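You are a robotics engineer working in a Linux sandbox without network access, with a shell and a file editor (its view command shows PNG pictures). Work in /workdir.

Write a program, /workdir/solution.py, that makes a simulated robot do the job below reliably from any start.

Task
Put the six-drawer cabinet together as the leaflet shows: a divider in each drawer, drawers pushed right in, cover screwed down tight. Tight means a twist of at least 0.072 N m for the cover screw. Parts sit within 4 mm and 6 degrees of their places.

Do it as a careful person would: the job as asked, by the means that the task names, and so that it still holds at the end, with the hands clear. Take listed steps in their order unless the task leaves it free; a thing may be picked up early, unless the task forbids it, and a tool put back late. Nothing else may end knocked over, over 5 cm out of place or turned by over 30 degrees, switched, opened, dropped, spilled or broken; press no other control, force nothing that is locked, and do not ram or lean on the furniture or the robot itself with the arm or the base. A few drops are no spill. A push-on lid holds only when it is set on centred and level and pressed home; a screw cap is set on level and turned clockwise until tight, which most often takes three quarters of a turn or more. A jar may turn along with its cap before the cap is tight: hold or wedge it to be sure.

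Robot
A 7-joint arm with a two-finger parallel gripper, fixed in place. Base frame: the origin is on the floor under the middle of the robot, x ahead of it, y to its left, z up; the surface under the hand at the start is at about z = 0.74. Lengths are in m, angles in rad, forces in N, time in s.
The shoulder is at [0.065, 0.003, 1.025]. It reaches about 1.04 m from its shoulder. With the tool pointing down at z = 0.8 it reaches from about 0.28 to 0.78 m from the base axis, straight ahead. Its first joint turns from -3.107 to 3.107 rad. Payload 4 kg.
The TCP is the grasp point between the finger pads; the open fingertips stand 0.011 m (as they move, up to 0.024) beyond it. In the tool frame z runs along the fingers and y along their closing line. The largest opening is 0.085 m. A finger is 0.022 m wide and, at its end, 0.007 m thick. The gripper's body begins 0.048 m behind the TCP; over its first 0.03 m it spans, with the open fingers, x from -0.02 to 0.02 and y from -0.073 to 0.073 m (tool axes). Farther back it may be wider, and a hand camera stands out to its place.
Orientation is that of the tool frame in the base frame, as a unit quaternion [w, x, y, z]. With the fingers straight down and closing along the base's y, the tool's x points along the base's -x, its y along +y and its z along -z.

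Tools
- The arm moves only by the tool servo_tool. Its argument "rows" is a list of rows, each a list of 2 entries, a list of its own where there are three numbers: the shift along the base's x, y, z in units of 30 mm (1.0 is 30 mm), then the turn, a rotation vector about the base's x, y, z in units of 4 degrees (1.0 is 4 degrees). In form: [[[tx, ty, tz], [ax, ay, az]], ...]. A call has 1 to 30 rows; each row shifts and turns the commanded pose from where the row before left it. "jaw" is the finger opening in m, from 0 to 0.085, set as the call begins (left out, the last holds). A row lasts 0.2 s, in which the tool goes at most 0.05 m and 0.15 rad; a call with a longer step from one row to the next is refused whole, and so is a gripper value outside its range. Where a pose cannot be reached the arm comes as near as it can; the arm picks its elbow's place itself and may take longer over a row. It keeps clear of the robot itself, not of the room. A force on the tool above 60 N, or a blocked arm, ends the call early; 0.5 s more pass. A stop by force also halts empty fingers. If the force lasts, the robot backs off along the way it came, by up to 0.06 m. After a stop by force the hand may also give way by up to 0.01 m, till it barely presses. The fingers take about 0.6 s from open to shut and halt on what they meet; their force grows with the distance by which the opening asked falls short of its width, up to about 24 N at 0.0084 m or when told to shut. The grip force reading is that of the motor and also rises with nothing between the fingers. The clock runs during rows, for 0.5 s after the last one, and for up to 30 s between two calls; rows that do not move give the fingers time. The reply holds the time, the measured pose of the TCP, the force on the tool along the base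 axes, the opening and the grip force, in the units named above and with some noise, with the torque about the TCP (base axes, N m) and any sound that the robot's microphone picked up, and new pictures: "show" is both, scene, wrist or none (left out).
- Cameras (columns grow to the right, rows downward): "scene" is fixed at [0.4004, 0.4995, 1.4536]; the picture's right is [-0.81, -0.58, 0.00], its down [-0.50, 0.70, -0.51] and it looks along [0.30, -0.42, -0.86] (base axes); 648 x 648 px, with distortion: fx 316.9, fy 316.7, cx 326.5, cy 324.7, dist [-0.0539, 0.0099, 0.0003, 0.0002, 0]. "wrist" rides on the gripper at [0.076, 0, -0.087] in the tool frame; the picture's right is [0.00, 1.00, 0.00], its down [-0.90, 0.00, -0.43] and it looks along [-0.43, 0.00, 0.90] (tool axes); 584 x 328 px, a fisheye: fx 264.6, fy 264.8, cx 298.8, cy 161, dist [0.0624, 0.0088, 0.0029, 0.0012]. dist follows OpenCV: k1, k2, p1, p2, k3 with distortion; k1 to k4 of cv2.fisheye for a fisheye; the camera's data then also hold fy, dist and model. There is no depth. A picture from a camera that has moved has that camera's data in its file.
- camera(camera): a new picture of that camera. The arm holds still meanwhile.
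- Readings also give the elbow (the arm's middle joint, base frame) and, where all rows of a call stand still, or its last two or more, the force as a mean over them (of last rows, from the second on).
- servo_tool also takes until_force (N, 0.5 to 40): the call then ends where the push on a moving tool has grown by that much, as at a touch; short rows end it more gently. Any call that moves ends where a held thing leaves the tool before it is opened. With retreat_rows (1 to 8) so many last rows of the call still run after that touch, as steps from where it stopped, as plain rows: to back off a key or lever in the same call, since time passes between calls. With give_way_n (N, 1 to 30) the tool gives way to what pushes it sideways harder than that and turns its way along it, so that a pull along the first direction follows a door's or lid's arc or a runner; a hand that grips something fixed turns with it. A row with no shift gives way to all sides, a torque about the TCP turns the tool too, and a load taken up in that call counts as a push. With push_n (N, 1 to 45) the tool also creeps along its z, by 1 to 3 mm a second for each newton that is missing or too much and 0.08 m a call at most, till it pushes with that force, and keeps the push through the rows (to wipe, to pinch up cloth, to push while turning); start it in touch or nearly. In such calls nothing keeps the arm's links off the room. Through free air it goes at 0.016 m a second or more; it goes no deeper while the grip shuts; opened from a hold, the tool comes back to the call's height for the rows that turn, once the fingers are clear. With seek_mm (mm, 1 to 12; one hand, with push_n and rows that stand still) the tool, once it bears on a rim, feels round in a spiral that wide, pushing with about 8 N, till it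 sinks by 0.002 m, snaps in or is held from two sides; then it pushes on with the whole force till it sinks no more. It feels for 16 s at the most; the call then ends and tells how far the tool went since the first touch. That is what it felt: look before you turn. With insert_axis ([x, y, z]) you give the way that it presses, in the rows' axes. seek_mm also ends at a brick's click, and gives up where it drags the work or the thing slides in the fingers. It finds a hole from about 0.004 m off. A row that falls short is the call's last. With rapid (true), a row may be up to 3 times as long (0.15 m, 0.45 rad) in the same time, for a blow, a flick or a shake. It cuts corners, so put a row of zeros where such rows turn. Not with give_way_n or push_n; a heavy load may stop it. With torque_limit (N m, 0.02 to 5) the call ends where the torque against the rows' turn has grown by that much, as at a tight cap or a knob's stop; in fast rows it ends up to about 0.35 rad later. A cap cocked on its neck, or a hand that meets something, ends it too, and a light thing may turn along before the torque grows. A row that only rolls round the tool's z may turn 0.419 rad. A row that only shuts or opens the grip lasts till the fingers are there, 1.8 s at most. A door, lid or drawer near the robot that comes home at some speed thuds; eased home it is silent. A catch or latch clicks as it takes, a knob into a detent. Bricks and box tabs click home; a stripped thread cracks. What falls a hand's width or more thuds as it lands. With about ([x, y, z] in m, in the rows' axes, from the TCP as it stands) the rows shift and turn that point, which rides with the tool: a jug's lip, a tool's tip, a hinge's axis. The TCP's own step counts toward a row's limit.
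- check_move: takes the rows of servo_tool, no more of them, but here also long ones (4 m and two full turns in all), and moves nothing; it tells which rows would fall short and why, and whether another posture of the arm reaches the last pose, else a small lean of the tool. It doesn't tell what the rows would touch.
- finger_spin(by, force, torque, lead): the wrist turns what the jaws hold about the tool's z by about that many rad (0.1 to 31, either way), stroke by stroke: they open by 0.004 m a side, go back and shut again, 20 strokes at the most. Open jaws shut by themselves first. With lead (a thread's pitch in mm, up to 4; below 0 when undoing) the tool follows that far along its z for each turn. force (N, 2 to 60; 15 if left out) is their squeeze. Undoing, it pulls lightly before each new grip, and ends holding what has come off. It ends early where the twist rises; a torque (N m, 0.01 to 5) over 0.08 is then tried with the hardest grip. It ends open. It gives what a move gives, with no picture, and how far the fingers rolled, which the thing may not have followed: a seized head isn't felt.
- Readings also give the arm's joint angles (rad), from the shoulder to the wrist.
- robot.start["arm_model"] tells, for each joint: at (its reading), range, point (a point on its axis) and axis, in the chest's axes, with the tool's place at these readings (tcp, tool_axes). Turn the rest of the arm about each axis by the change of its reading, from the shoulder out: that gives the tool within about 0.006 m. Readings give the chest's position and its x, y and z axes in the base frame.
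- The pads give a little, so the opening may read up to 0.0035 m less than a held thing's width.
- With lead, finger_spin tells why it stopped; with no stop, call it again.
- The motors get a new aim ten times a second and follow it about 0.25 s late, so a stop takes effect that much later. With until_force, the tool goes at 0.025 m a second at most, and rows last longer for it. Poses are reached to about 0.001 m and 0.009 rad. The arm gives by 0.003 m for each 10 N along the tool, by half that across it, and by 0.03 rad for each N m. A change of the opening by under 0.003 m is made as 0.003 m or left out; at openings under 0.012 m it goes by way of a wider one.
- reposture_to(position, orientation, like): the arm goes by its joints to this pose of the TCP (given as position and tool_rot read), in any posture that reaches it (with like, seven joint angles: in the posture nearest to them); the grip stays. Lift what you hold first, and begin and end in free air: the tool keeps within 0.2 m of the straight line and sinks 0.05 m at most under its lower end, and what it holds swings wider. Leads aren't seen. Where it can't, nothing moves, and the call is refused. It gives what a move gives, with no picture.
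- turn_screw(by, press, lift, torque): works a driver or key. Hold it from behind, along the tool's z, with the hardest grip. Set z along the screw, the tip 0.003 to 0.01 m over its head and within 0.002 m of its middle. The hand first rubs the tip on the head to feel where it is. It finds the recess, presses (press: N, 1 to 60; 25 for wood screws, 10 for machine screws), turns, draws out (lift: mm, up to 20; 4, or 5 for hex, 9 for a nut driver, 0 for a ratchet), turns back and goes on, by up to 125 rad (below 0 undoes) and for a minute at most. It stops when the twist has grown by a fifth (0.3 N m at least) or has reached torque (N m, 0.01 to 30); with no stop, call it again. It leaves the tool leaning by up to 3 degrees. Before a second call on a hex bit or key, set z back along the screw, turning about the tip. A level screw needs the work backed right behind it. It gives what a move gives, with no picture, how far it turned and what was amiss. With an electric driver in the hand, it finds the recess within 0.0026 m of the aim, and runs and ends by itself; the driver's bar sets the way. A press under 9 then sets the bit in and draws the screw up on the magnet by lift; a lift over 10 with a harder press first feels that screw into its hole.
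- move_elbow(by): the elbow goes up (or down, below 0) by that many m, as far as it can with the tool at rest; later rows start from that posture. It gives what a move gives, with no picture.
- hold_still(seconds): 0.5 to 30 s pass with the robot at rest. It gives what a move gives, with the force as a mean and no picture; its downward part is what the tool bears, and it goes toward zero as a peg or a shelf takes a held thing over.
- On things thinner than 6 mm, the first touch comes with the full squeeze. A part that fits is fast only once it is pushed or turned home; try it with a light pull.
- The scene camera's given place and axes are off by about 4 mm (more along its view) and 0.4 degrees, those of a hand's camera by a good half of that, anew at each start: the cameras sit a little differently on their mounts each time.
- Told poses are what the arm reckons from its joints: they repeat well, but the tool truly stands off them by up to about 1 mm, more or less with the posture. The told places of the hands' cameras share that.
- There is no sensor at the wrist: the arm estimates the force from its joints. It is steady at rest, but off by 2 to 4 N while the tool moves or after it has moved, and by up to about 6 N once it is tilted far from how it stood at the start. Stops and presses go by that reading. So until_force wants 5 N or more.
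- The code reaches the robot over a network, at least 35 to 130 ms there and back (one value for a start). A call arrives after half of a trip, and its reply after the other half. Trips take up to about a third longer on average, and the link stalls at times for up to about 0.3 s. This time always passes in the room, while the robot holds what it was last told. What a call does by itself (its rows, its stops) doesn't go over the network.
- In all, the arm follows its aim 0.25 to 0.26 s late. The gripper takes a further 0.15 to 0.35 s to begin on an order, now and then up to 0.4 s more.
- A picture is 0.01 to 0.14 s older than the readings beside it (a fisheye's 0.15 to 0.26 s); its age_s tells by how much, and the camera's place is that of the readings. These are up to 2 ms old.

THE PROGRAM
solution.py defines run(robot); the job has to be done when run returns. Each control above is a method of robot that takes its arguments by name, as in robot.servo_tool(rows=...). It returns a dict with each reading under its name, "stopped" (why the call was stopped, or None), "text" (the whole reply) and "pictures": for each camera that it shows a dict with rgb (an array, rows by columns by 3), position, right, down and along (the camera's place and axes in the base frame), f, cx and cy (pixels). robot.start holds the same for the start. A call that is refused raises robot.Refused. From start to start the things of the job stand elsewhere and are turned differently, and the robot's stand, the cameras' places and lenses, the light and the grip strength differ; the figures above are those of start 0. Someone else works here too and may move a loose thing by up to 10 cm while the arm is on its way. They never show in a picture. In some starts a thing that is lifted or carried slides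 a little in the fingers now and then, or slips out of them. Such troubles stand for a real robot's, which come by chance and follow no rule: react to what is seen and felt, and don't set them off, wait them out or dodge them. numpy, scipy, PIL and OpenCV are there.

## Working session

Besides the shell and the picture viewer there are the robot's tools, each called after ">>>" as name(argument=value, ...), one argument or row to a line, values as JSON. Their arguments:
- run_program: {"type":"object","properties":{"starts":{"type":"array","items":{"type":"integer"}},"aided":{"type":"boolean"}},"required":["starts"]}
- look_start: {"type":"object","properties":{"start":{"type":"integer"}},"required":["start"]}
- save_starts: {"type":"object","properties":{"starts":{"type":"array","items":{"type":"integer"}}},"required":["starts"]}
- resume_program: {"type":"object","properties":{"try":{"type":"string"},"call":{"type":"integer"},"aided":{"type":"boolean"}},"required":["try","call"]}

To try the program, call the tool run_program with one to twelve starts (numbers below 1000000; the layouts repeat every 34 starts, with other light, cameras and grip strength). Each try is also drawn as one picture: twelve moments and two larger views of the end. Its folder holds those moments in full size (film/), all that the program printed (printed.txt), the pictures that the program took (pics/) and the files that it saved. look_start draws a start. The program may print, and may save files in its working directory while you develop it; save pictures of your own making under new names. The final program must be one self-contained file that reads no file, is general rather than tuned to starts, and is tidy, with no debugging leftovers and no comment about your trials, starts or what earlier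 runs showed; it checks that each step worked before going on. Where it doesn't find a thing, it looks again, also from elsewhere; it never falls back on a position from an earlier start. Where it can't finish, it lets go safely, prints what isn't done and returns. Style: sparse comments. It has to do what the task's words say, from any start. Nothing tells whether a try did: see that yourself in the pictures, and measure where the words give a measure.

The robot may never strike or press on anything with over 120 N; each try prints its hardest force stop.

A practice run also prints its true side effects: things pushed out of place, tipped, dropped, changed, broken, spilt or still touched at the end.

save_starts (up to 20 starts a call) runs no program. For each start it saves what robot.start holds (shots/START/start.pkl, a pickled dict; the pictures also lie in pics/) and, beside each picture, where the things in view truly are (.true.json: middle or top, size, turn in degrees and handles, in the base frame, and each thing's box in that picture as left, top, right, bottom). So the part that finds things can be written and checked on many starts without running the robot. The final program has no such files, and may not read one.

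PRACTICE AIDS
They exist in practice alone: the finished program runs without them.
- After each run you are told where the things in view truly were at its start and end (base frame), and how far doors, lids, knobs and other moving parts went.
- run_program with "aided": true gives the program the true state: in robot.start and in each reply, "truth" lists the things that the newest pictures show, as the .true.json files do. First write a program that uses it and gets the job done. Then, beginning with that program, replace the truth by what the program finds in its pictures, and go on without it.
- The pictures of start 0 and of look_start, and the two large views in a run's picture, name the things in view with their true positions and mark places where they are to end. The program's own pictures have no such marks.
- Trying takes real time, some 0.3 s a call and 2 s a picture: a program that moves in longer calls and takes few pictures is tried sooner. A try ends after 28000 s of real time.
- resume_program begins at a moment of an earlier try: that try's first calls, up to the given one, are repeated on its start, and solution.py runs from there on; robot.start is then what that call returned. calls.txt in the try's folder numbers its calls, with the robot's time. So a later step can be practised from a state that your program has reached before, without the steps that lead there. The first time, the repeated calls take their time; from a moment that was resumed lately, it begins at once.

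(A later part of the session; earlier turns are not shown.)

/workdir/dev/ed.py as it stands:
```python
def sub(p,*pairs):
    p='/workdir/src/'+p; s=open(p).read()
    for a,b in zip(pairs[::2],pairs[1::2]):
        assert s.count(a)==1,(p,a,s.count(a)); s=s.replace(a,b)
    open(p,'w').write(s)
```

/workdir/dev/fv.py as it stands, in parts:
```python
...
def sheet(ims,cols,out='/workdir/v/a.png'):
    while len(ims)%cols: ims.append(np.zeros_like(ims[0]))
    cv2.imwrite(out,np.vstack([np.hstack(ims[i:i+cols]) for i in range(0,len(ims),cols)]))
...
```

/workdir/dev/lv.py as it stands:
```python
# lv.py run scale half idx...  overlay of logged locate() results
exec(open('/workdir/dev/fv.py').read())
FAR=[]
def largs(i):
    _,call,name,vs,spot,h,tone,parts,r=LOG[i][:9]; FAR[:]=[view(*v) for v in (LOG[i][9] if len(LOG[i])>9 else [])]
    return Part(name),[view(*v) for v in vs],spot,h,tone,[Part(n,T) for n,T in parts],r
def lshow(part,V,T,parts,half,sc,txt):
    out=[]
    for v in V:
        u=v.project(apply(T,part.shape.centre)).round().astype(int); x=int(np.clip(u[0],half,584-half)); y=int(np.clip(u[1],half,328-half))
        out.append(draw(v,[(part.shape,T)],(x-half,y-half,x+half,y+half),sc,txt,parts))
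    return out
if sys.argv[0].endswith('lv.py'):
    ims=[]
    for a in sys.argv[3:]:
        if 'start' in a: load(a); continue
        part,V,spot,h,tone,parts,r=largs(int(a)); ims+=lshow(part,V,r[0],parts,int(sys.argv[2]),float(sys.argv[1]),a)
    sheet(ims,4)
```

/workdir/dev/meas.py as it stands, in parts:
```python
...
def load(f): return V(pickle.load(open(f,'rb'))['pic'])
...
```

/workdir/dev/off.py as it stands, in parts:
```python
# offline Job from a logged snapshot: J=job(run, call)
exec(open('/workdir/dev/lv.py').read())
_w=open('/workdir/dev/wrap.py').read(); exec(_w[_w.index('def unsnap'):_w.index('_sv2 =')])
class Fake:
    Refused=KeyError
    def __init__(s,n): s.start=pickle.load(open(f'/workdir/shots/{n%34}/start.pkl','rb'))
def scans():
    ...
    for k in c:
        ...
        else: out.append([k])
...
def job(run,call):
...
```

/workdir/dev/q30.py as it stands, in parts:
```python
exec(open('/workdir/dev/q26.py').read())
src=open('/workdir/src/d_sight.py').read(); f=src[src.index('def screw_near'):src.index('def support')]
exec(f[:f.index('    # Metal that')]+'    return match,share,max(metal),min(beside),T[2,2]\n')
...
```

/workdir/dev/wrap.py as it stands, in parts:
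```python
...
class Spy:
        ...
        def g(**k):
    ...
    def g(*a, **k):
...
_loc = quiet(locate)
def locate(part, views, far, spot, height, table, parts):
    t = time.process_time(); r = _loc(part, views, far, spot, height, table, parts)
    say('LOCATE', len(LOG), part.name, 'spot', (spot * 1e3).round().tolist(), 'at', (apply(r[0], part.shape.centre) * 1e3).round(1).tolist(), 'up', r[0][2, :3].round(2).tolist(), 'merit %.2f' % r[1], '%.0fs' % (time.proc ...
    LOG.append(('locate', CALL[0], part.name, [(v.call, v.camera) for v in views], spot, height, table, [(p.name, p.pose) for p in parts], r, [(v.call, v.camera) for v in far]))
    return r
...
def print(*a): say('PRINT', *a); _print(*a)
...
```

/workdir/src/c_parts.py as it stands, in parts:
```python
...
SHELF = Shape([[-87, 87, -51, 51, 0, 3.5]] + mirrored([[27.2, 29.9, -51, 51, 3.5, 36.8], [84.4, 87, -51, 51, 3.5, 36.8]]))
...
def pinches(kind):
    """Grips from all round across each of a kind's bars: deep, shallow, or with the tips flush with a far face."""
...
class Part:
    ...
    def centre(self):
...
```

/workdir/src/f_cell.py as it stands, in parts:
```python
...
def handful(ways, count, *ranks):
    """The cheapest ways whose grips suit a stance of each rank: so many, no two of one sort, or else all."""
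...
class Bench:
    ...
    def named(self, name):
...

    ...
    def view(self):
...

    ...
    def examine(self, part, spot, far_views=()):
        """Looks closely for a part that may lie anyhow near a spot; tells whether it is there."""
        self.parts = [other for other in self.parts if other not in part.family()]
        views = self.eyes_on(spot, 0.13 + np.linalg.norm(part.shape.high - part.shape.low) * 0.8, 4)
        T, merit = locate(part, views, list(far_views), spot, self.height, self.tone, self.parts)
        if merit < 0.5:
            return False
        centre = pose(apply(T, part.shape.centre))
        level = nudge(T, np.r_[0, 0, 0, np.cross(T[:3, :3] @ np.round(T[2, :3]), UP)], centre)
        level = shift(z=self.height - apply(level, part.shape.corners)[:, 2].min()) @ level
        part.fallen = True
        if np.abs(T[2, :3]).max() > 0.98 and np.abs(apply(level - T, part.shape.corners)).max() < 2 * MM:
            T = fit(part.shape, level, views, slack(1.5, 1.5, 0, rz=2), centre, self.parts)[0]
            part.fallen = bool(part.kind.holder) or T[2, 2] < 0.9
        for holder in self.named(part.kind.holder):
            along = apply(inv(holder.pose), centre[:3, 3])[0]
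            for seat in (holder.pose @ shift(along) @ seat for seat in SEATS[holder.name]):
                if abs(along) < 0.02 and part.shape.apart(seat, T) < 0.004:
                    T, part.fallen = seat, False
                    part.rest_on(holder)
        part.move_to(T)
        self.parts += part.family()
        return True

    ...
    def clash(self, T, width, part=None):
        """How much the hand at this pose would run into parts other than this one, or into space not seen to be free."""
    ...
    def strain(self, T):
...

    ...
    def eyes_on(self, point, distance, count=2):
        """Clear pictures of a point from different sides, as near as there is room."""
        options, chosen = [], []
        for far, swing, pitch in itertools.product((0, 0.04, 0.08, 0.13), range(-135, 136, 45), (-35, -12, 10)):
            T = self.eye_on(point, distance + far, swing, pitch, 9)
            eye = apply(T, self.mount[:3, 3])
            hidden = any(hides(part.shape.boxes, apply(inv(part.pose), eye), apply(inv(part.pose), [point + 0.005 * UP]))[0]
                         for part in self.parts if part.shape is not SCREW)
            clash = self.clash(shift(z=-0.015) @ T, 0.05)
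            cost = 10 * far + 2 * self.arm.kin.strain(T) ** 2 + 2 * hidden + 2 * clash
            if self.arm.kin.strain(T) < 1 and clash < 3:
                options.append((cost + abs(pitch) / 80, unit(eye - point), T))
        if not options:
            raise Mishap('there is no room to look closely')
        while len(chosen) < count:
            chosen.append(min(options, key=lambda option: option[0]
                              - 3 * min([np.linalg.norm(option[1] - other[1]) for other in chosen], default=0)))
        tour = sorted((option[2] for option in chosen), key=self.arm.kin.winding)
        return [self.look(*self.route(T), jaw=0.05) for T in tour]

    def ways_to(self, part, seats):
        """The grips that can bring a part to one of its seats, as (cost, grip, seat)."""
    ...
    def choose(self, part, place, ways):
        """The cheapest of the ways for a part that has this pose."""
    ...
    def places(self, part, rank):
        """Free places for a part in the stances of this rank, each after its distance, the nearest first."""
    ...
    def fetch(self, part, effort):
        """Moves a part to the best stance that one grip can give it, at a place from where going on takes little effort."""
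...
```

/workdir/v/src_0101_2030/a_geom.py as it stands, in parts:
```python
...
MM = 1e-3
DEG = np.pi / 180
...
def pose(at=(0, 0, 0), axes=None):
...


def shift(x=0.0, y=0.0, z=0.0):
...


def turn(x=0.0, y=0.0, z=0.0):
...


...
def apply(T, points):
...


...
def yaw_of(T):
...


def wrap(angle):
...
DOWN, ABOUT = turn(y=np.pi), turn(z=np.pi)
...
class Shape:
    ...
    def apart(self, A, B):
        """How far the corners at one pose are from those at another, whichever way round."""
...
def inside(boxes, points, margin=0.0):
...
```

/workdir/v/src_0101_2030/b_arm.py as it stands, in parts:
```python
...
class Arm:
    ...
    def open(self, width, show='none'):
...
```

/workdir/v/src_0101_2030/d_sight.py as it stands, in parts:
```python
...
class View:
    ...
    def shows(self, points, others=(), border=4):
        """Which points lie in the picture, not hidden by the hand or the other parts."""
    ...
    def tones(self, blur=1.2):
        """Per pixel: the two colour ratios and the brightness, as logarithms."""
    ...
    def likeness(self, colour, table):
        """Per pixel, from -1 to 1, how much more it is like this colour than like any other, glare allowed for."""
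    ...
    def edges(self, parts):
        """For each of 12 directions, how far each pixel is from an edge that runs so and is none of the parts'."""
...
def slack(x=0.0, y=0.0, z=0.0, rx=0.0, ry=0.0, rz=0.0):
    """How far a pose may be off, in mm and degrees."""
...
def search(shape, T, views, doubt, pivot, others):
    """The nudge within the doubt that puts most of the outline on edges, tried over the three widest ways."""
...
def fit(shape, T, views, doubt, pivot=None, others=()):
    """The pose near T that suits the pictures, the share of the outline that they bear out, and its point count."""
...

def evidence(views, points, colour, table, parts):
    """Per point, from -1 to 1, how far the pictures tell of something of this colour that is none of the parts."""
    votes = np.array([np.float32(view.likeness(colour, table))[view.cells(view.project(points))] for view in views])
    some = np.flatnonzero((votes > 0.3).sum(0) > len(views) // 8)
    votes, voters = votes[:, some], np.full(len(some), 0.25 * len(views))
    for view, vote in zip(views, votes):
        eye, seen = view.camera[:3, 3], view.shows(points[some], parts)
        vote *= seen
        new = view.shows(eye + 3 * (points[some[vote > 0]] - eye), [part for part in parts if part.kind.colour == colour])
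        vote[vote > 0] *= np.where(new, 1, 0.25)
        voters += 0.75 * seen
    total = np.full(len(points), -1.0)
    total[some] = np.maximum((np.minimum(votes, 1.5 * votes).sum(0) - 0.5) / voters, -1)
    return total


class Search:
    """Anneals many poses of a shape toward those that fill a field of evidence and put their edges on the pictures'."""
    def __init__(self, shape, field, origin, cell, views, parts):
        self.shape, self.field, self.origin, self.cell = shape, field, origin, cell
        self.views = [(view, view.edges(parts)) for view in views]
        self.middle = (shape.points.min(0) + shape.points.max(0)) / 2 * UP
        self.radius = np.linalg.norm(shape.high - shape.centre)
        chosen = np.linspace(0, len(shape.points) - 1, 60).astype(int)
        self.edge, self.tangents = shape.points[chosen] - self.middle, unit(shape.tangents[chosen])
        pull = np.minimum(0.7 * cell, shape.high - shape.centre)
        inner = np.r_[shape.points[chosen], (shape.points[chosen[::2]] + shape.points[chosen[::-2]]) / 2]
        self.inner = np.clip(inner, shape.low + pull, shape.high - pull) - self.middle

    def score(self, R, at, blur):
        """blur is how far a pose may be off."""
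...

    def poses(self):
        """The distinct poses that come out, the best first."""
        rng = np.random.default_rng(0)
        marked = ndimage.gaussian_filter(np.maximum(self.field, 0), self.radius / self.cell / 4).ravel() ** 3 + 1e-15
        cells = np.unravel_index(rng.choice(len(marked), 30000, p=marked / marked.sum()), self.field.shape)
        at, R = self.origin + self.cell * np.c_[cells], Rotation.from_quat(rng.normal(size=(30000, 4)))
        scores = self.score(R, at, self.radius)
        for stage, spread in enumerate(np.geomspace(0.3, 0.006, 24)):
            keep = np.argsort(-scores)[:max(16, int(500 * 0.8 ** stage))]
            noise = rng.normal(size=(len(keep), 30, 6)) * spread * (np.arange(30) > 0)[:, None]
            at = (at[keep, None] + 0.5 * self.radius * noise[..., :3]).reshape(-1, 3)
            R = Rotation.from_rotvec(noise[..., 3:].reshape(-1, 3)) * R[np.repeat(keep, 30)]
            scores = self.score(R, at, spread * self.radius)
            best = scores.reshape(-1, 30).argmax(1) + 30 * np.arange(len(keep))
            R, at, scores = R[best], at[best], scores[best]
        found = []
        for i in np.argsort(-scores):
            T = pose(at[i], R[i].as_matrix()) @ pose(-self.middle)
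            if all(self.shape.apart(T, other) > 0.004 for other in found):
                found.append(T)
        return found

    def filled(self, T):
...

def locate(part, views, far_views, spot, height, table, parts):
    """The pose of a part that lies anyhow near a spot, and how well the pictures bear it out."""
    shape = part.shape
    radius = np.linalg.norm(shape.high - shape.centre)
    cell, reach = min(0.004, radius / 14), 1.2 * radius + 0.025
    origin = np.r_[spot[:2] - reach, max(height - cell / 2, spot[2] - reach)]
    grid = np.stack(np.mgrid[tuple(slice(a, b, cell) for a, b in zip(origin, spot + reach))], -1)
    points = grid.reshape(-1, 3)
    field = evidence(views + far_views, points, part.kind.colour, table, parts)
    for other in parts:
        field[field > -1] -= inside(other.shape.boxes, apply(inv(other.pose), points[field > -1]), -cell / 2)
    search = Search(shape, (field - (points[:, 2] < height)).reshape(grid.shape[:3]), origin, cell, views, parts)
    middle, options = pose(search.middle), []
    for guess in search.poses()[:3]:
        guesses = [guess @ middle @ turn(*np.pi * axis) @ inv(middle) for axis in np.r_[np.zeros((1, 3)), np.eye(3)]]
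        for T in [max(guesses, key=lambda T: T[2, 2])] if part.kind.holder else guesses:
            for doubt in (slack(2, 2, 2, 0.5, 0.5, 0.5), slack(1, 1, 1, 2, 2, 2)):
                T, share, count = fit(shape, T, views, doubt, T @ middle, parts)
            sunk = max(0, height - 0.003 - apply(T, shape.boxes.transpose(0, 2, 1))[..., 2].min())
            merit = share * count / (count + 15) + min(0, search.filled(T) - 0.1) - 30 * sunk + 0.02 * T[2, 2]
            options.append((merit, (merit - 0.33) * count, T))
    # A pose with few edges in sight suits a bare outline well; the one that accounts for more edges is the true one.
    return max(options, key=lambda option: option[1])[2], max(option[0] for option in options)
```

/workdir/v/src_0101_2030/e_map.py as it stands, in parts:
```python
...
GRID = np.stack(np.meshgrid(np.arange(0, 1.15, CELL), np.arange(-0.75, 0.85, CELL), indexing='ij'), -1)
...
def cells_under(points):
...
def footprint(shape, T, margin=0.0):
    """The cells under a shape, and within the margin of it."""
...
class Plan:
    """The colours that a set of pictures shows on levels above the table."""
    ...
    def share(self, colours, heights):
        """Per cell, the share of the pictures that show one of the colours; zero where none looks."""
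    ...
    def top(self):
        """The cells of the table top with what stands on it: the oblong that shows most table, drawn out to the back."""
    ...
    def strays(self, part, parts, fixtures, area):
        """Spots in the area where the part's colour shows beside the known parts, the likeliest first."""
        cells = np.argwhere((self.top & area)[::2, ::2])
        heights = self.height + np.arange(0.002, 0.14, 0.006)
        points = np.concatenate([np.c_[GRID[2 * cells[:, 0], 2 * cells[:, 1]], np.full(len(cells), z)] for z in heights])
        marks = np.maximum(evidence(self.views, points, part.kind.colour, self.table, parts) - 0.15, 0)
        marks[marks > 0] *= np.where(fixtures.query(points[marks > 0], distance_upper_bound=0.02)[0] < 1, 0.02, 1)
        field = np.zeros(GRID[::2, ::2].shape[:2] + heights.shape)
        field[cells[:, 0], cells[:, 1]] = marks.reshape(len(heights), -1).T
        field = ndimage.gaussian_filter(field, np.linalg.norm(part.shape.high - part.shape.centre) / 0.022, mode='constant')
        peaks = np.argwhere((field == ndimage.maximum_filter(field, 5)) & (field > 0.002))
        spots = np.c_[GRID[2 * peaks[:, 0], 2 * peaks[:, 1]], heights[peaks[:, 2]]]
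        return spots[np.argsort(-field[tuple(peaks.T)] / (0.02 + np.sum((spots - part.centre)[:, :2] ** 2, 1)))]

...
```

```bash
cd /workdir && cp -r src v/src_0101_2345 && cat > dev/tl.py <<'E'
# tl.py [keys]  re-run logged locates with the current code
exec(open('/workdir/dev/off.py').read())
import time
SET={'046_start124':[333,486,761,898,503,882,1334,1399,1592,1787,951,1038,934,1382,3732,4069,1624],'046_start110':[229,465,513,565],'046_start109':[764],'046_start118':[573,590,753],
     '046_start126':[478,493,558,573],'044_start22':[569,694,837,1040],'044_start10':[719,1031]}
ims=[]
for run,idx in SET.items():
    if sys.argv[1:]: idx=[i for i in idx if str(i) in sys.argv[1:] or run in sys.argv[1:]]
    if not idx: continue
    load(run)
    for i in idx:
        part,V,spot,h,tone,parts,r=largs(i); call=LOG[i][1]
        sc=[o for o in scans() if o[0]<=call][-1]
        S=[e for e in LOG if e[0]=='snap' and e[1]<=call][-1][2]
        plan=Plan(list(FAR) or [view(c,None,S['mount']) for c in sc],h,tone); plan.top
        t=time.process_time(); T,m=locate(part,V,list(FAR),spot,plan,parts)
        print(run[4:],i,part.name[:5],'was %.2f now %.2f'%(r[1],m),'moved %.0f'%(part.shape.apart(T,r[0])*1e3),(apply(T,part.shape.centre)*1e3).round(),T[2,:3].round(2),'%.0fs'%(time.process_time()-t),flush=True)
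        if sys.argv[1:]: ims+=lshow(part,V,T,parts,120,1.4,str(i))
if ims: sheet(ims,4)
E
cat dev/lib.py | head -20
python - <<'E'
exec(open('/workdir/dev/ed.py').read())
sub('d_sight.py',
'''def evidence(views, points, colour, table, parts):''','''def evidence(views, points, colour, plan, parts):''',
'''np.float32(view.likeness(colour, table))[view''','''np.float32(view.likeness(colour, plan.table))[view''',
'''        new = view.shows(eye + 3 * (points[some[vote > 0]] - eye), [part for part in parts if part.kind.colour == colour])
''','''        rays = points[some[vote > 0]] - eye
        new = view.shows(eye + 3 * rays, [part for part in parts if part.kind.colour == colour])
        new &= plan.top[cells_under(eye + rays * (plan.height - eye[2]) / np.minimum(rays[:, 2:], -MM))]
''',
'''def locate(part, views, far_views, spot, height, table, parts):''','''def locate(part, views, far_views, spot, plan, parts):''',
'''    shape = part.shape
    radius =''','''    shape, height = part.shape, plan.height
    radius =''',
'''    field = evidence(views + far_views, points, part.kind.colour, table, parts)
''','''    field = np.minimum(evidence(views + far_views, points, part.kind.colour, plan, parts), plan.top[cells_under(points)])
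''')
sub('e_map.py','part.kind.colour, self.table, parts)','part.kind.colour, self, parts)')
sub('f_cell.py','spot, self.height, self.tone, self.parts)','spot, self.plan, self.parts)')
s=open('/workdir/dev/wrap.py').read()
s=s.replace("def locate(part, views, far, spot, height, table, parts):\n    t = time.process_time(); r = _loc(part, views, far, spot, height, table, parts)","def locate(part, views, far, spot, plan, parts):\n    t = time.process_time(); r = _loc(part, views, far, spot, plan, parts); height, table = plan.height, plan.table")
open('/workdir/dev/wrap.py','w').write(s)
E
python dev/tl.py 486 898 1334
```

```text
import sys,pickle,glob,json,time
for f in sorted(glob.glob('/workdir/src/*.py')): exec(compile(open(f).read(),f,'exec'))
np.set_printoptions(precision=3,suppress=True,linewidth=170)
def truth(s):
    T={}
    for c in ('scene','wrist'):
        for t in json.load(open(f'/workdir/shots/{s%34}/pics/000_{c}.true.json'))['things']: T[(t['name'],tuple(t['centre']))]=t
    out=[]
    for t in T.values():
        n=t['name']; P=flat(t['centre'][0],t['centre'][1],.74,t['yaw']*DEG)
        k={'cabinet frame':'frame','cabinet back panel':'panel','cabinet shelf':'shelf','cabinet cover':'cover','blue plastic drawer':'blue','yellow plastic drawer':'yellow','white divider':'divider'}.get(n,n)
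        if k in('blue','yellow'): P=P@shift(y=.0065)
        if k in('panel','divider'): P=P@shift(z=.005)
        out.append((k,P))
    return out
SH=dict(frame=FRAME,panel=PANEL,shelf=SHELF,cover=COVER,blue=DRAWER,yellow=DRAWER,divider=DIVIDER)

def mkview(p,w,mount=MOUNT):
    ax=Rotation.from_matrix(np.stack([p['right'],p['down'],p['along']],1)).as_matrix()
    return View(dict(pictures=dict(wrist=p),width=w,position=p.get('tcp',(pose(p['position'],ax)@inv(MOUNT))[:3,3])),mount)
start124 486 divid was 0.22 now 0.72 moved 49 [465.  61. 742.] [-0.01  1.   -0.  ] 7s
start124 898 divid was 0.20 now 0.72 moved 55 [465.  61. 742.] [ 0.01 -1.    0.01] 7s
start124 1334 shelf was 0.15 now 0.07 moved 246 [ 924. -187.  854.] [ 0.87  0.42 -0.25] 6s
```

```bash
cd /workdir && cat > dev/q47.py <<'E'
exec(open('/workdir/dev/lv.py').read())
ims=[]
for run,i in (('046_start124',1334),('046_start110',565),('046_start109',764)):
    load(run); part,V,spot,h,tone,parts,r=largs(i)
    for v in V[:1]+V[2:]:
        t=v.tones(0.8)-tone; tint=np.linalg.norm(t[...,:2],axis=-1); med=np.median(t[...,2][tint<0.12]) if (tint<.12).any() else 0
        print(run,v.call,'median table light %.2f'%med)
        im=np.uint8(v.image[...,::-1]).copy(); k=v.likeness('grey',tone)
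        o=np.zeros_like(im); o[k>0.3]=255; o[(k<=0.3)&(tint<0.2)&(t[...,2]<med-0.3)]=(0,120,0); o[(k<=0.3)&(tint<0.2)&(t[...,2]<med-0.5)]=(0,0,220)
        ims.append(cv2.resize(np.vstack([im,o]),None,fx=.7,fy=.7))
sheet(ims,3)
E
python dev/q47.py
```

```text
046_start124 440 median table light -0.27
046_start124 443 median table light -0.12
046_start124 444 median table light -0.26
046_start110 185 median table light 0.05
046_start110 187 median table light 0.12
046_start110 188 median table light 0.00
046_start109 241 median table light -0.12
046_start109 244 median table light -0.57
046_start109 245 median table light -0.02
```

View /workdir/v/a.png

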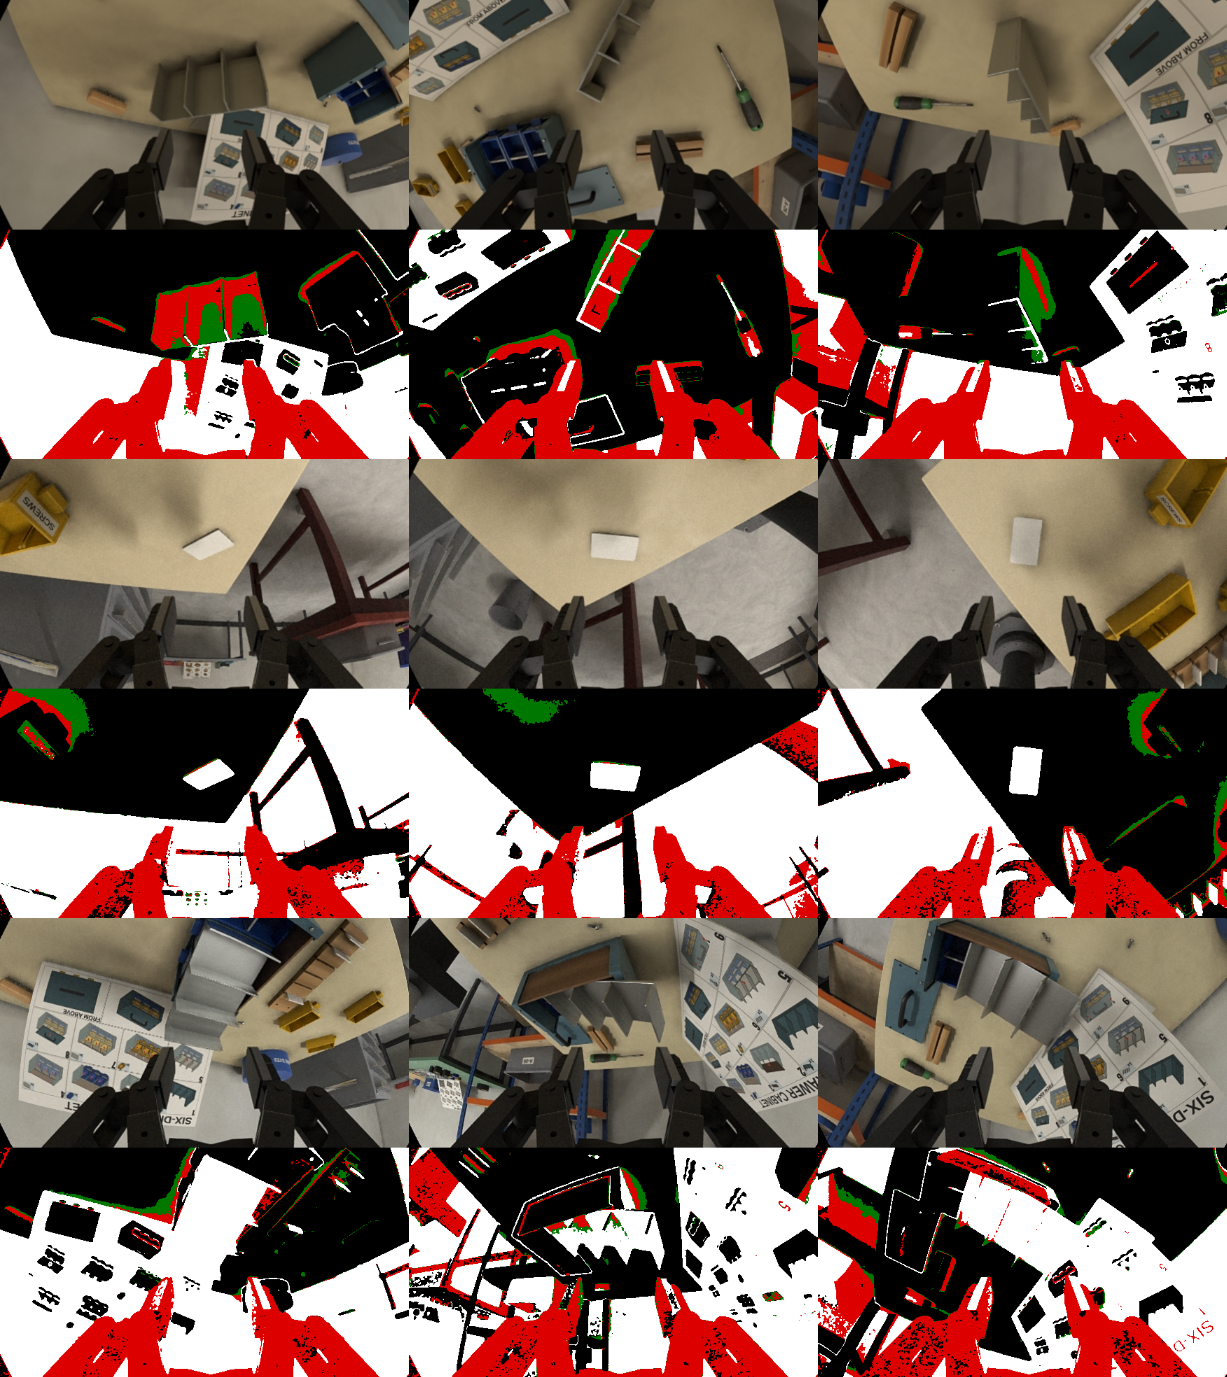

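```bash
cd /workdir && python - <<'E'
exec(open('/workdir/dev/ed.py').read())
sub('d_sight.py',
'''    def poses(self):
        """The distinct poses that come out, the best first."""
        rng = np.random.default_rng(0)
        marked = ndimage.gaussian_filter(np.maximum(self.field, 0), self.radius / self.cell / 4).ravel() ** 3 + 1e-15
        cells = np.unravel_index(rng.choice(len(marked), 30000, p=marked / marked.sum()), self.field.shape)
        at, R = self.origin + self.cell * np.c_[cells], Rotation.from_quat(rng.normal(size=(30000, 4)))
        scores = self.score(R, at, self.radius)
        for stage, spread in enumerate(np.geomspace(0.3, 0.006, 24)):
            keep = np.argsort(-scores)[:max(16, int(500 * 0.8 ** stage))]
            noise = rng.normal(size=(len(keep), 30, 6)) * spread * (np.arange(30) > 0)[:, None]
''','''    def anyhow(self):
        marked = ndimage.gaussian_filter(np.maximum(self.field, 0), self.radius / self.cell / 4).ravel() ** 3 + 1e-15
        cells = np.unravel_index(self.rng.choice(len(marked), 30000, p=marked / marked.sum()), self.field.shape)
        at, R = self.origin + self.cell * np.c_[cells], Rotation.from_quat(self.rng.normal(size=(30000, 4)))
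        return self.anneal(R, at, self.score(R, at, self.radius), 0.3, 1)

    def resting(self, places):
        """Starts from these poses, slid and swung on the table."""
        level, T = np.array([1, 1, 0, 0, 0, 1]), np.array(places)[self.rng.integers(len(places), size=30000)]
        noise = self.rng.uniform(-1, 1, (len(T), 6)) * level
        at = T[:, :3] @ np.r_[self.middle, 1] + (0.4 * self.radius + 0.02) * noise[:, :3]
        R = Rotation.from_rotvec(np.pi * noise[:, 3:]) * Rotation.from_matrix(T[:, :3, :3])
        return self.anneal(R, at, self.score(R, at, 0.08 * self.radius), 0.08, level)

    def anneal(self, R, at, scores, widest, free):
        """The distinct poses that come out, the best first."""
        for stage, spread in enumerate(np.geomspace(widest, 0.006, 24)):
            keep = np.argsort(-scores)[:max(16, int(500 * 0.8 ** stage))]
            noise = self.rng.normal(size=(len(keep), 30, 6)) * spread * free * (np.arange(30) > 0)[:, None]
''',
'''        self.views = [(view, view.edges(parts)) for view in views]
''','''        self.views, self.rng = [(view, view.edges(parts)) for view in views], np.random.default_rng(0)
''',
'''    for guess in search.poses()[:3]:
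''','''    stances = [T for T in sum(part.kind.stances, []) if apply(T, shape.corners)[:, 2].min() > -MM]
    for guess in search.anyhow()[:3] + search.resting([shift(*spot[:2], height) @ T for T in stances])[:2]:
''',
'''            sunk = max(0, height - 0.003 - apply(T, shape.boxes.transpose(0, 2, 1))[..., 2].min())
            merit = share * count / (count + 15) + min(0, search.filled(T) - 0.1) - 30 * sunk + 0.02 * T[2, 2]
''','''            gap_below = apply(T, shape.boxes.transpose(0, 2, 1))[..., 2].min() - height
            flat_down = gap_below < 0.005 and np.abs(T[2, :3]).max() > 0.99
            propped = any(inside(other.shape.boxes, apply(inv(other.pose) @ T, shape.skin), 0.005).any() for other in parts)
            merit = share * count / (count + 15) + 30 * min(0, gap_below + 0.003) - 0.12 * (not flat_down and not propped)
            # The shelf's upright faces take on the table's colour.
            merit += 0.02 * T[2, 2] + min(0, search.filled(T) - 0.1) * (shape is not SHELF or not flat_down)
''')
E
python dev/tl.py 2>&1 | cut -c1-110
```

```text
start124 333 blue  was 0.62 now 0.62 moved 0 [665. 286. 771.] [ 0.   -0.26  0.96] 10s
start124 486 divid was 0.22 now 0.72 moved 50 [465.  61. 742.] [-0.01  1.   -0.  ] 11s
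start124 761 divid was 0.23 now 0.70 moved 54 [465.  61. 742.] [0.   1.   0.01] 11s
start124 898 divid was 0.20 now 0.72 moved 55 [465.  61. 742.] [ 0.01  1.   -0.01] 10s
start124 503 divid was -0.13 now -0.13 moved 31 [592. 111. 741.] [0. 1. 0.] 9s
start124 882 shelf was 0.66 now 0.67 moved 0 [ 803. -272.  758.] [-0. -0.  1.] 14s
start124 1334 shelf was 0.15 now 0.67 moved 126 [ 820. -291.  791.] [ 0.  1. -0.] 11s
start124 1399 shelf was 0.14 now 0.67 moved 218 [ 820. -291.  791.] [0. 1. 0.] 12s
start124 1592 shelf was 0.21 now 0.66 moved 214 [ 820. -291.  792.] [0. 1. 0.] 13s
start124 1787 shelf was 0.17 now 0.68 moved 211 [ 820. -291.  791.] [0.01 1.   0.  ] 11s
start124 951 divid was 0.52 now 0.31 moved 22 [903.  95. 828.] [-0.86  0.5   0.12] 14s
start124 1038 divid was 0.52 now 0.40 moved 0 [906. 110. 753.] [-0.01  0.61  0.79] 12s
start124 934 divid was 0.48 now 0.31 moved 46 [920.  98. 740.] [-0.01  1.    0.01] 14s
start124 1382 shelf was 0.42 now 0.30 moved 5 [ 980. -120.  823.] [-0.67  0.02 -0.74] 15s
start124 3732 shelf was 0.55 now 0.30 moved 114 [941. 106. 794.] [-0.   -1.    0.03] 15s
start124 4069 shelf was 0.51 now 0.35 moved 135 [961. 102. 787.] [-0.1   0.69 -0.72] 15s
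start124 1624 shelf was 0.40 now 0.40 moved 0 [598. 578. 826.] [-0.99  0.01 -0.11] 18s
start110 229 blue  was 0.71 now 0.71 moved 0 [475. 540. 755.] [-0.01  0.    1.  ] 10s
start110 465 divid was 0.70 now 0.70 moved 0 [433. 256. 742.] [-0.    1.    0.01] 10s
start110 513 divid was 0.32 now 0.78 moved 57 [441. 551. 742.] [-0.01  1.    0.01] 7s
start110 565 divid was 0.78 now 0.78 moved 0 [441. 551. 741.] [ 0.01 -1.    0.01] 10s
start109 764 shelf was 0.69 now 0.34 moved 241 [757. -61. 831.] [1.   0.05 0.01] 20s
start118 573 divid was 0.40 now 0.25 moved 11 [790. 223. 786.] [ 0.98 -0.19  0.11] 15s
start118 590 divid was 0.73 now 0.73 moved 0 [525. 279. 759.] [ 0.01 -0.03  1.  ] 8s
start118 753 shelf was 0.63 now 0.63 moved 0 [ 789. -183.  758.] [ 0. -0.  1.] 16s
start126 478 divid was 0.30 now 0.33 moved 62 [277. 365. 740.] [0.   1.   0.02] 12s
start126 493 divid was 0.71 now 0.71 moved 0 [453. 255. 758.] [ 0.   -0.01  1.  ] 8s
start126 558 divid was 0.13 now 0.29 moved 62 [278. 363. 741.] [0.01 1.   0.01] 12s
start126 573 divid was 0.69 now 0.69 moved 0 [386. 244. 758.] [ 0.01 -0.02  1.  ] 8s
start22 569 shelf was 0.69 now 0.69 moved 0 [ 802. -270.  758.] [0.   0.01 1.  ] 14s
start22 694 shelf was 0.62 now 0.62 moved 0 [800. 349. 758.] [-0.   -0.01  1.  ] 13s
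start22 837 shelf was 0.66 now 0.66 moved 0 [ 739. -290.  758.] [-0. -0.  1.] 14s
start22 1040 yello was 0.67 now 0.67 moved 0 [569. 301. 756.] [0. 0. 1.] 11s
start10 719 yello was 0.75 now 0.75 moved 0 [564. 431. 755.] [-0.  0.  1.] 10s
start10 1031 cover was 0.82 now 0.82 moved 0 [ 430. -169.  761.] [ 0.   -0.02  1.  ] 13s
```

```bash
cd /workdir && cat > dev/q48.py <<'E'
exec(open('/workdir/dev/off.py').read())
load('046_start109'); i=764
part,V,spot,h,tone,parts,r=largs(i); plan=Plan(list(FAR),h,tone)
print('spot',spot,'true',apply(r[0],SHELF.centre),'top under',plan.top[cells_under(apply(r[0],SHELF.corners))])
shape=SHELF; radius=np.linalg.norm(shape.high-shape.centre); cell,reach=0.004,1.2*radius+.025
origin=np.r_[spot[:2]-reach,max(h-cell/2,spot[2]-reach)]
grid=np.stack(np.mgrid[tuple(slice(a,b,cell) for a,b in zip(origin,spot+reach))],-1); P=grid.reshape(-1,3)
ims=[]
for top in (plan.top.copy(),np.ones_like(plan.top)):
    plan.top=top
    f=np.minimum(evidence(V+FAR,P,'grey',plan,parts),top[cells_under(P)]).reshape(grid.shape[:3])
    S=Search(shape,f,origin,cell,V,parts); print('filled',S.filled(r[0]))
    for seed in range(4):
        S.rng=np.random.default_rng(seed); print([round(shape.apart(T,r[0])*1e3) for T in S.anyhow()[:4]])
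    ims+=[cv2.resize(np.uint8(np.clip(f.max(a),0,1)*255),(350,350),interpolation=0) for a in (2,0,1)]
sheet(ims,3)
E
python dev/q48.py
```

```text
spot [ 0.632 -0.11   0.826] true [ 0.609 -0.116  0.836] top under [ True  True  True  True  True  True  True  True]
filled 0.44596585296492486
[3, 16, 232, 22]
[2, 16, 234, 236]
[2, 19, 239, 28]
[3, 241, 234, 239]
filled 0.44596585296492486
[2, 11, 240, 240]
[5, 12, 16, 234]
[1, 6, 10, 15]
[2, 2, 27, 28]
```

```bash
cd /workdir && cat >> dev/q48.py <<'E'
plan.top=Plan(list(FAR),h,tone).top
f=np.minimum(evidence(V+FAR,P,'grey',plan,parts),plan.top[cells_under(P)])
for o in parts: f[f>-1]-=inside(o.shape.boxes,apply(inv(o.pose),P[f>-1]),-cell/2)
S=Search(shape,(f-(P[:,2]<h)).reshape(grid.shape[:3]),origin,cell,V,parts); mid=pose(S.middle)
print('propped',[o.name for o in parts if inside(o.shape.boxes,apply(inv(o.pose)@r[0],shape.skin),.005).any()])
for seed in range(4):
    S.rng=np.random.default_rng(seed)
    for G in S.anyhow()[:3]:
        out=[round(shape.apart(G,r[0])*1e3)]
        for ax in np.r_[np.zeros((1,3)),np.eye(3)]:
            T=G@mid@turn(*np.pi*ax)@inv(mid); o=[]
            for d in (slack(2,2,2,.5,.5,.5),slack(1,1,1,2,2,2),slack(2,2,2,.5,.5,.5),slack(1,1,1,2,2,2)):
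                T,sh,c=fit(shape,T,V,d,T@mid,parts); o.append(round(float(sh),2))
            out.append(o)
        print(seed,out)
E
python dev/q48.py | tail -13
```

```text
propped ['frame', 'blue drawer', 'divider', 'back panel']
0 [237, [0.28, 0.31, 0.31, 0.31], [0.26, 0.26, 0.27, 0.27], [0.26, 0.26, 0.27, 0.27], [0.28, 0.32, 0.32, 0.32]]
0 [238, [0.33, 0.33, 0.33, 0.33], [0.33, 0.34, 0.35, 0.35], [0.33, 0.34, 0.35, 0.35], [0.32, 0.33, 0.33, 0.33]]
0 [242, [0.28, 0.29, 0.29, 0.29], [0.27, 0.27, 0.27, 0.27], [0.26, 0.27, 0.27, 0.27], [0.28, 0.29, 0.29, 0.29]]
1 [4, [0.67, 0.68, 0.68, 0.68], [0.42, 0.43, 0.43, 0.43], [0.42, 0.43, 0.43, 0.43], [0.67, 0.67, 0.68, 0.68]]
1 [2, [0.68, 0.68, 0.68, 0.68], [0.43, 0.43, 0.43, 0.43], [0.43, 0.43, 0.43, 0.43], [0.68, 0.68, 0.68, 0.68]]
1 [8, [0.64, 0.67, 0.68, 0.68], [0.35, 0.37, 0.42, 0.43], [0.35, 0.37, 0.42, 0.43], [0.64, 0.67, 0.68, 0.68]]
2 [2, [0.67, 0.68, 0.68, 0.68], [0.43, 0.43, 0.43, 0.43], [0.43, 0.43, 0.43, 0.43], [0.67, 0.68, 0.68, 0.68]]
2 [231, [0.31, 0.31, 0.31, 0.31], [0.24, 0.24, 0.26, 0.28], [0.24, 0.25, 0.25, 0.25], [0.31, 0.31, 0.31, 0.32]]
2 [242, [0.28, 0.3, 0.3, 0.3], [0.27, 0.27, 0.28, 0.34], [0.27, 0.28, 0.28, 0.27], [0.28, 0.29, 0.29, 0.29]]
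3 [5, [0.66, 0.68, 0.68, 0.68], [0.42, 0.43, 0.43, 0.43], [0.42, 0.43, 0.43, 0.43], [0.66, 0.68, 0.68, 0.68]]
3 [13, [0.46, 0.62, 0.67, 0.67], [0.34, 0.34, 0.34, 0.34], [0.34, 0.34, 0.34, 0.35], [0.46, 0.62, 0.67, 0.67]]
3 [17, [0.41, 0.46, 0.63, 0.67], [0.34, 0.35, 0.35, 0.35], [0.35, 0.35, 0.35, 0.35], [0.41, 0.46, 0.63, 0.67]]
```

```bash
cd /workdir && python - <<'E'
exec(open('/workdir/dev/ed.py').read())
sub('d_sight.py',
'''    def anyhow(self):
        marked = ndimage.gaussian_filter(np.maximum(self.field, 0), self.radius / self.cell / 4).ravel() ** 3 + 1e-15
        cells = np.unravel_index(self.rng.choice(len(marked), 30000, p=marked / marked.sum()), self.field.shape)
        at, R = self.origin + self.cell * np.c_[cells], Rotation.from_quat(self.rng.normal(size=(30000, 4)))
''','''    def anyhow(self, spot):
        """Starts from poses turned every way, where there is evidence near the spot."""
        points = self.origin + self.cell * np.indices(self.field.shape).reshape(3, -1).T
        marked = ndimage.gaussian_filter(np.maximum(self.field, 0), self.radius / self.cell / 4).ravel() ** 3 + 1e-15
        marked *= np.exp(-np.sum((points - spot) ** 2, 1) / (0.5 * self.radius + 0.025) ** 2)
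        at, R = self.rng.choice(points, 30000, p=marked / marked.sum()), Rotation.from_quat(self.rng.normal(size=(30000, 4)))
''','search.anyhow()','search.anyhow(spot)')
E
python dev/tl.py 2>&1 | cut -c1-42 | paste - - -
```

```text
start124 333 blue  was 0.62 now 0.62 moved	start124 486 divid was 0.22 now 0.72 moved	start124 761 divid was 0.23 now 0.70 moved
start124 898 divid was 0.20 now 0.72 moved	start124 503 divid was -0.13 now -0.13 mov	start124 882 shelf was 0.66 now 0.67 moved
start124 1334 shelf was 0.15 now 0.67 move	start124 1399 shelf was 0.14 now 0.67 move	start124 1592 shelf was 0.21 now 0.66 move
start124 1787 shelf was 0.17 now 0.68 move	start124 951 divid was 0.52 now 0.30 moved	start124 1038 divid was 0.52 now 0.40 move
start124 934 divid was 0.48 now 0.31 moved	start124 1382 shelf was 0.42 now 0.28 move	start124 3732 shelf was 0.55 now 0.43 move
start124 4069 shelf was 0.51 now 0.33 move	start124 1624 shelf was 0.40 now 0.40 move	start110 229 blue  was 0.71 now 0.71 moved
start110 465 divid was 0.70 now 0.70 moved	start110 513 divid was 0.32 now 0.78 moved	start110 565 divid was 0.78 now 0.78 moved
start109 764 shelf was 0.69 now 0.69 moved	start118 573 divid was 0.40 now 0.27 moved	start118 590 divid was 0.73 now 0.73 moved
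start118 753 shelf was 0.63 now 0.63 moved	start126 478 divid was 0.30 now 0.33 moved	start126 493 divid was 0.71 now 0.71 moved
start126 558 divid was 0.13 now 0.29 moved	start126 573 divid was 0.69 now 0.69 moved	start22 569 shelf was 0.69 now 0.69 moved 
start22 694 shelf was 0.62 now 0.62 moved 	start22 837 shelf was 0.66 now 0.66 moved 	start22 1040 yello was 0.67 now 0.67 moved
start10 719 yello was 0.75 now 0.75 moved 	start10 1031 cover was 0.82 now 0.82 moved	
```

```bash
cd /workdir && python - <<'E'
exec(open('/workdir/dev/ed.py').read())
sub('f_cell.py',
'''            clash = self.clash(shift(z=-0.015) @ T, 0.05)
            cost = 10 * far + 2 * self.arm.kin.strain(T) ** 2 + 2 * hidden + 2 * clash
            if self.arm.kin.strain(T) < 1 and clash < 3:
''','''            clash = self.clash(shift(z=-0.015) @ T, 0.05)
            cost = 10 * far + 2 * self.arm.kin.strain(T) ** 2 + 2 * hidden + 2 * clash
            right, down, ahead = apply(inv(T @ self.mount), point)
            if self.arm.kin.strain(T) < 1 and clash < 3 and abs(right) < 0.8 * ahead and abs(down + 0.1 * ahead) < 0.35 * ahead:
''')
E
grep -nE "fetch|transfer|recover|MISHAP|found" runs/046_start124/log.txt | awk -F: '$2+0>=255 && $2+0<=445' | cut -c1-170 | head -30
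cat > dev/q49.py <<'E'
exec(open('/workdir/dev/off.py').read())
J=job('046_start124',428)
print([(p.name[:5],p.centre.round(2)[:2].tolist(),p.fallen) for p in J.parts if p.name in('shelf','frame')])
sh=J.named('shelf')[0]; base=J.frame; meant=shift(0,-.0025,.0498)
ways=J.ways_to(sh,[base.pose@meant,base.pose@meant@ABOUT]); print('ways',[round(w[0],2) for w in ways],'direct',J.choose(sh,sh.pose,ways)[0])
starts=[J.choose(sh,sh.pose,[(g.cost,g,None)]) for g in pinches(sh.kind)]; starts=[s for s in starts if s[0]<3]
print(len(starts),[(round(s[0],2),s[1].sort) for s in handful(starts,8,sh.kind.stances[0])])
pl=J.places(sh,0); print(len(pl),[round(p[0],2) for p in pl[::max(1,len(pl)//10)]])
least=min(w[0] for w in ways)
J.transfer=lambda part,rank,grip,place: print('transfer',rank,grip.sort,apply(place,SHELF.centre))
t=time.time(); J.fetch(sh,lambda place:3*(J.choose(sh,place,ways)[0]-least)); print(time.time()-t)
import collections
us=handful(starts,8,sh.kind.stances[0])
for far,place in pl[:4000:200]: print(round(far,2),place[:2,3].round(2),round(yaw_of(place)/DEG),round(J.choose(sh,place,us)[0],2),round(J.choose(sh,place,ways)[0],2))
E
python dev/q49.py
```

```text
216: 262   809 found frame 0.67(696,-31,83) cover 0.81(546,-79,89) yello 0.66(561,301,-91) yello 0.61(694,451,-13) yello 0.64(727,218,-90) rack 0.76(620,119,-80) stand 0.
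217: 262   809 fetch shelf 
218: 262   809 transfer shelf 0 w3 c0.21 (4, 240, 1) 
223: 268   837   MISHAP in take the shelf has slipped out
224: 268   837 recover 
233: 310  1032 found frame 0.54(696,-30,83) cover 0.71(546,-78,89) yello 0.69(561,302,-91) yello 0.67(694,452,-13) yello 0.68(726,218,-90) rack 0.81(620,120,-80) stand 0.
234: 310  1032 fetch divider 
235: 310  1032 transfer divider 0 w3 c0.27 (1, 60, 0) 
240: 317  1052   MISHAP in take the divider is not taken
241: 317  1052 recover 
245: 341  1147 found frame 0.64(696,-30,83) cover 0.79(546,-79,89) yello 0.67(561,302,-91) yello 0.63(694,451,-13) yello 0.70(726,218,-90) rack 0.79(620,120,-80) stand 0.
246: 341  1147 fetch divider 
247: 341  1147 transfer divider 0 w3 c0.19 (1, 165, 0) 
252: 348  1166   MISHAP in take the divider is not taken
253: 348  1166 recover 
259: 388  1339 found frame 0.66(696,-30,83) cover 0.84(546,-79,89) yello 0.67(561,301,-91) yello 0.67(694,451,-13) yello 0.68(726,218,-90) rack 0.79(620,120,-80) stand 0.
274: 428  1531 found frame 0.59(696,-30,83) cover 0.81(546,-78,89) yello 0.68(561,301,-91) yello 0.67(694,451,-13) yello 0.71(726,218,-90) rack 0.82(620,120,-80) stand 0.
275: 428  1531 fetch shelf 
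276: 428  1531 transfer shelf 1 w3 c0.21 (1, 300, 0) 
284: 444  1591   MISHAP in transfer the shelf is not where it was put
285: 444  1591 recover 
[('frame', [0.7, -0.03], False), ('shelf', [0.8, -0.27], np.False_)]
ways [np.float64(0.98), np.float64(0.0), np.float64(0.41), np.float64(0.98), np.float64(0.0), np.float64(0.41)] direct inf
211 [(np.float64(0.28), (3, 300, 0)), (np.float64(0.32), (4, 300, 0)), (np.float64(0.35), (0, 285, 0)), (np.float64(0.35), (2, 285, 0)), (np.float64(0.35), (1, 285, 0)), (np.float64(0.35), (1, 300, 0)), (np.float64(0.36), (0, 300, 0)), (np.float64(0.36), (2, 300, 0))]
144 [np.float64(0.06), np.float64(0.1), np.float64(0.12), np.float64(0.13), np.float64(0.15), np.float64(0.17), np.float64(0.21), np.float64(0.62), np.float64(0.66), np.float64(0.69), np.float64(0.81)]
transfer 1 (1, 300, 0) [ 0.82  -0.29   0.791]
3.6239352226257324
0.06 [ 0.8  -0.27] -169 0.36 inf
```

```bash
cd /workdir && cat >> dev/q49.py <<'E'
free=J.free(sh); im=np.zeros(free.shape+(3,),np.uint8); im[J.plan.top]=(60,60,60); im[J.plan.share(['table'],[.003])>.5]=(60,110,130); im[free]=(0,160,0)
for p in J.parts: im[footprint(p.shape,p.pose)]//=2; im[footprint(p.shape,p.pose),0]=255
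r=np.linalg.norm(GRID-J.arm.kin.shoulder[:2],axis=2); im[abs(r-.72)<.002]=255
for far,place in pl: 
    a,b=J.choose(sh,place,us)[0],J.choose(sh,place,ways)[0]; im[cells_under(place[None,:3,3])]=(0,0,255) if a+b>4 else (0,255,255)
for far,place in pl[::9]: print(round(far,2),place[:2,3].round(2),round(yaw_of(place)/DEG),round(J.choose(sh,place,us)[0],2),round(J.choose(sh,place,ways)[0],2))
cv2.imwrite('v/a.png',cv2.resize(im[::-1,::-1],None,fx=3,fy=3,interpolation=0))
E
python dev/q49.py | tail -16
```

```text
0.06 [ 0.8  -0.27] -169 0.36 inf
0.09 [ 0.84 -0.29] -49 0.39 inf
0.11 [ 0.82 -0.31] -34 1.24 inf
0.12 [ 0.86 -0.33] -64 0.58 inf
0.13 [ 0.78 -0.27] 11 inf inf
0.14 [ 0.86 -0.35] -64 0.89 inf
0.14 [ 0.84 -0.29] 131 inf inf
0.16 [ 0.74 -0.29] -4 inf inf
0.17 [ 0.88 -0.33] 161 inf inf
0.2 [ 0.86 -0.33] 116 inf inf
0.28 [ 0.84 -0.43] 26 inf inf
0.62 [0.84 0.31] -64 0.32 inf
0.65 [0.82 0.31] -34 0.36 inf
0.67 [0.8  0.33] -34 0.36 inf
0.69 [0.84 0.31] 131 inf inf
0.77 [0.82 0.35] 86 inf inf
```

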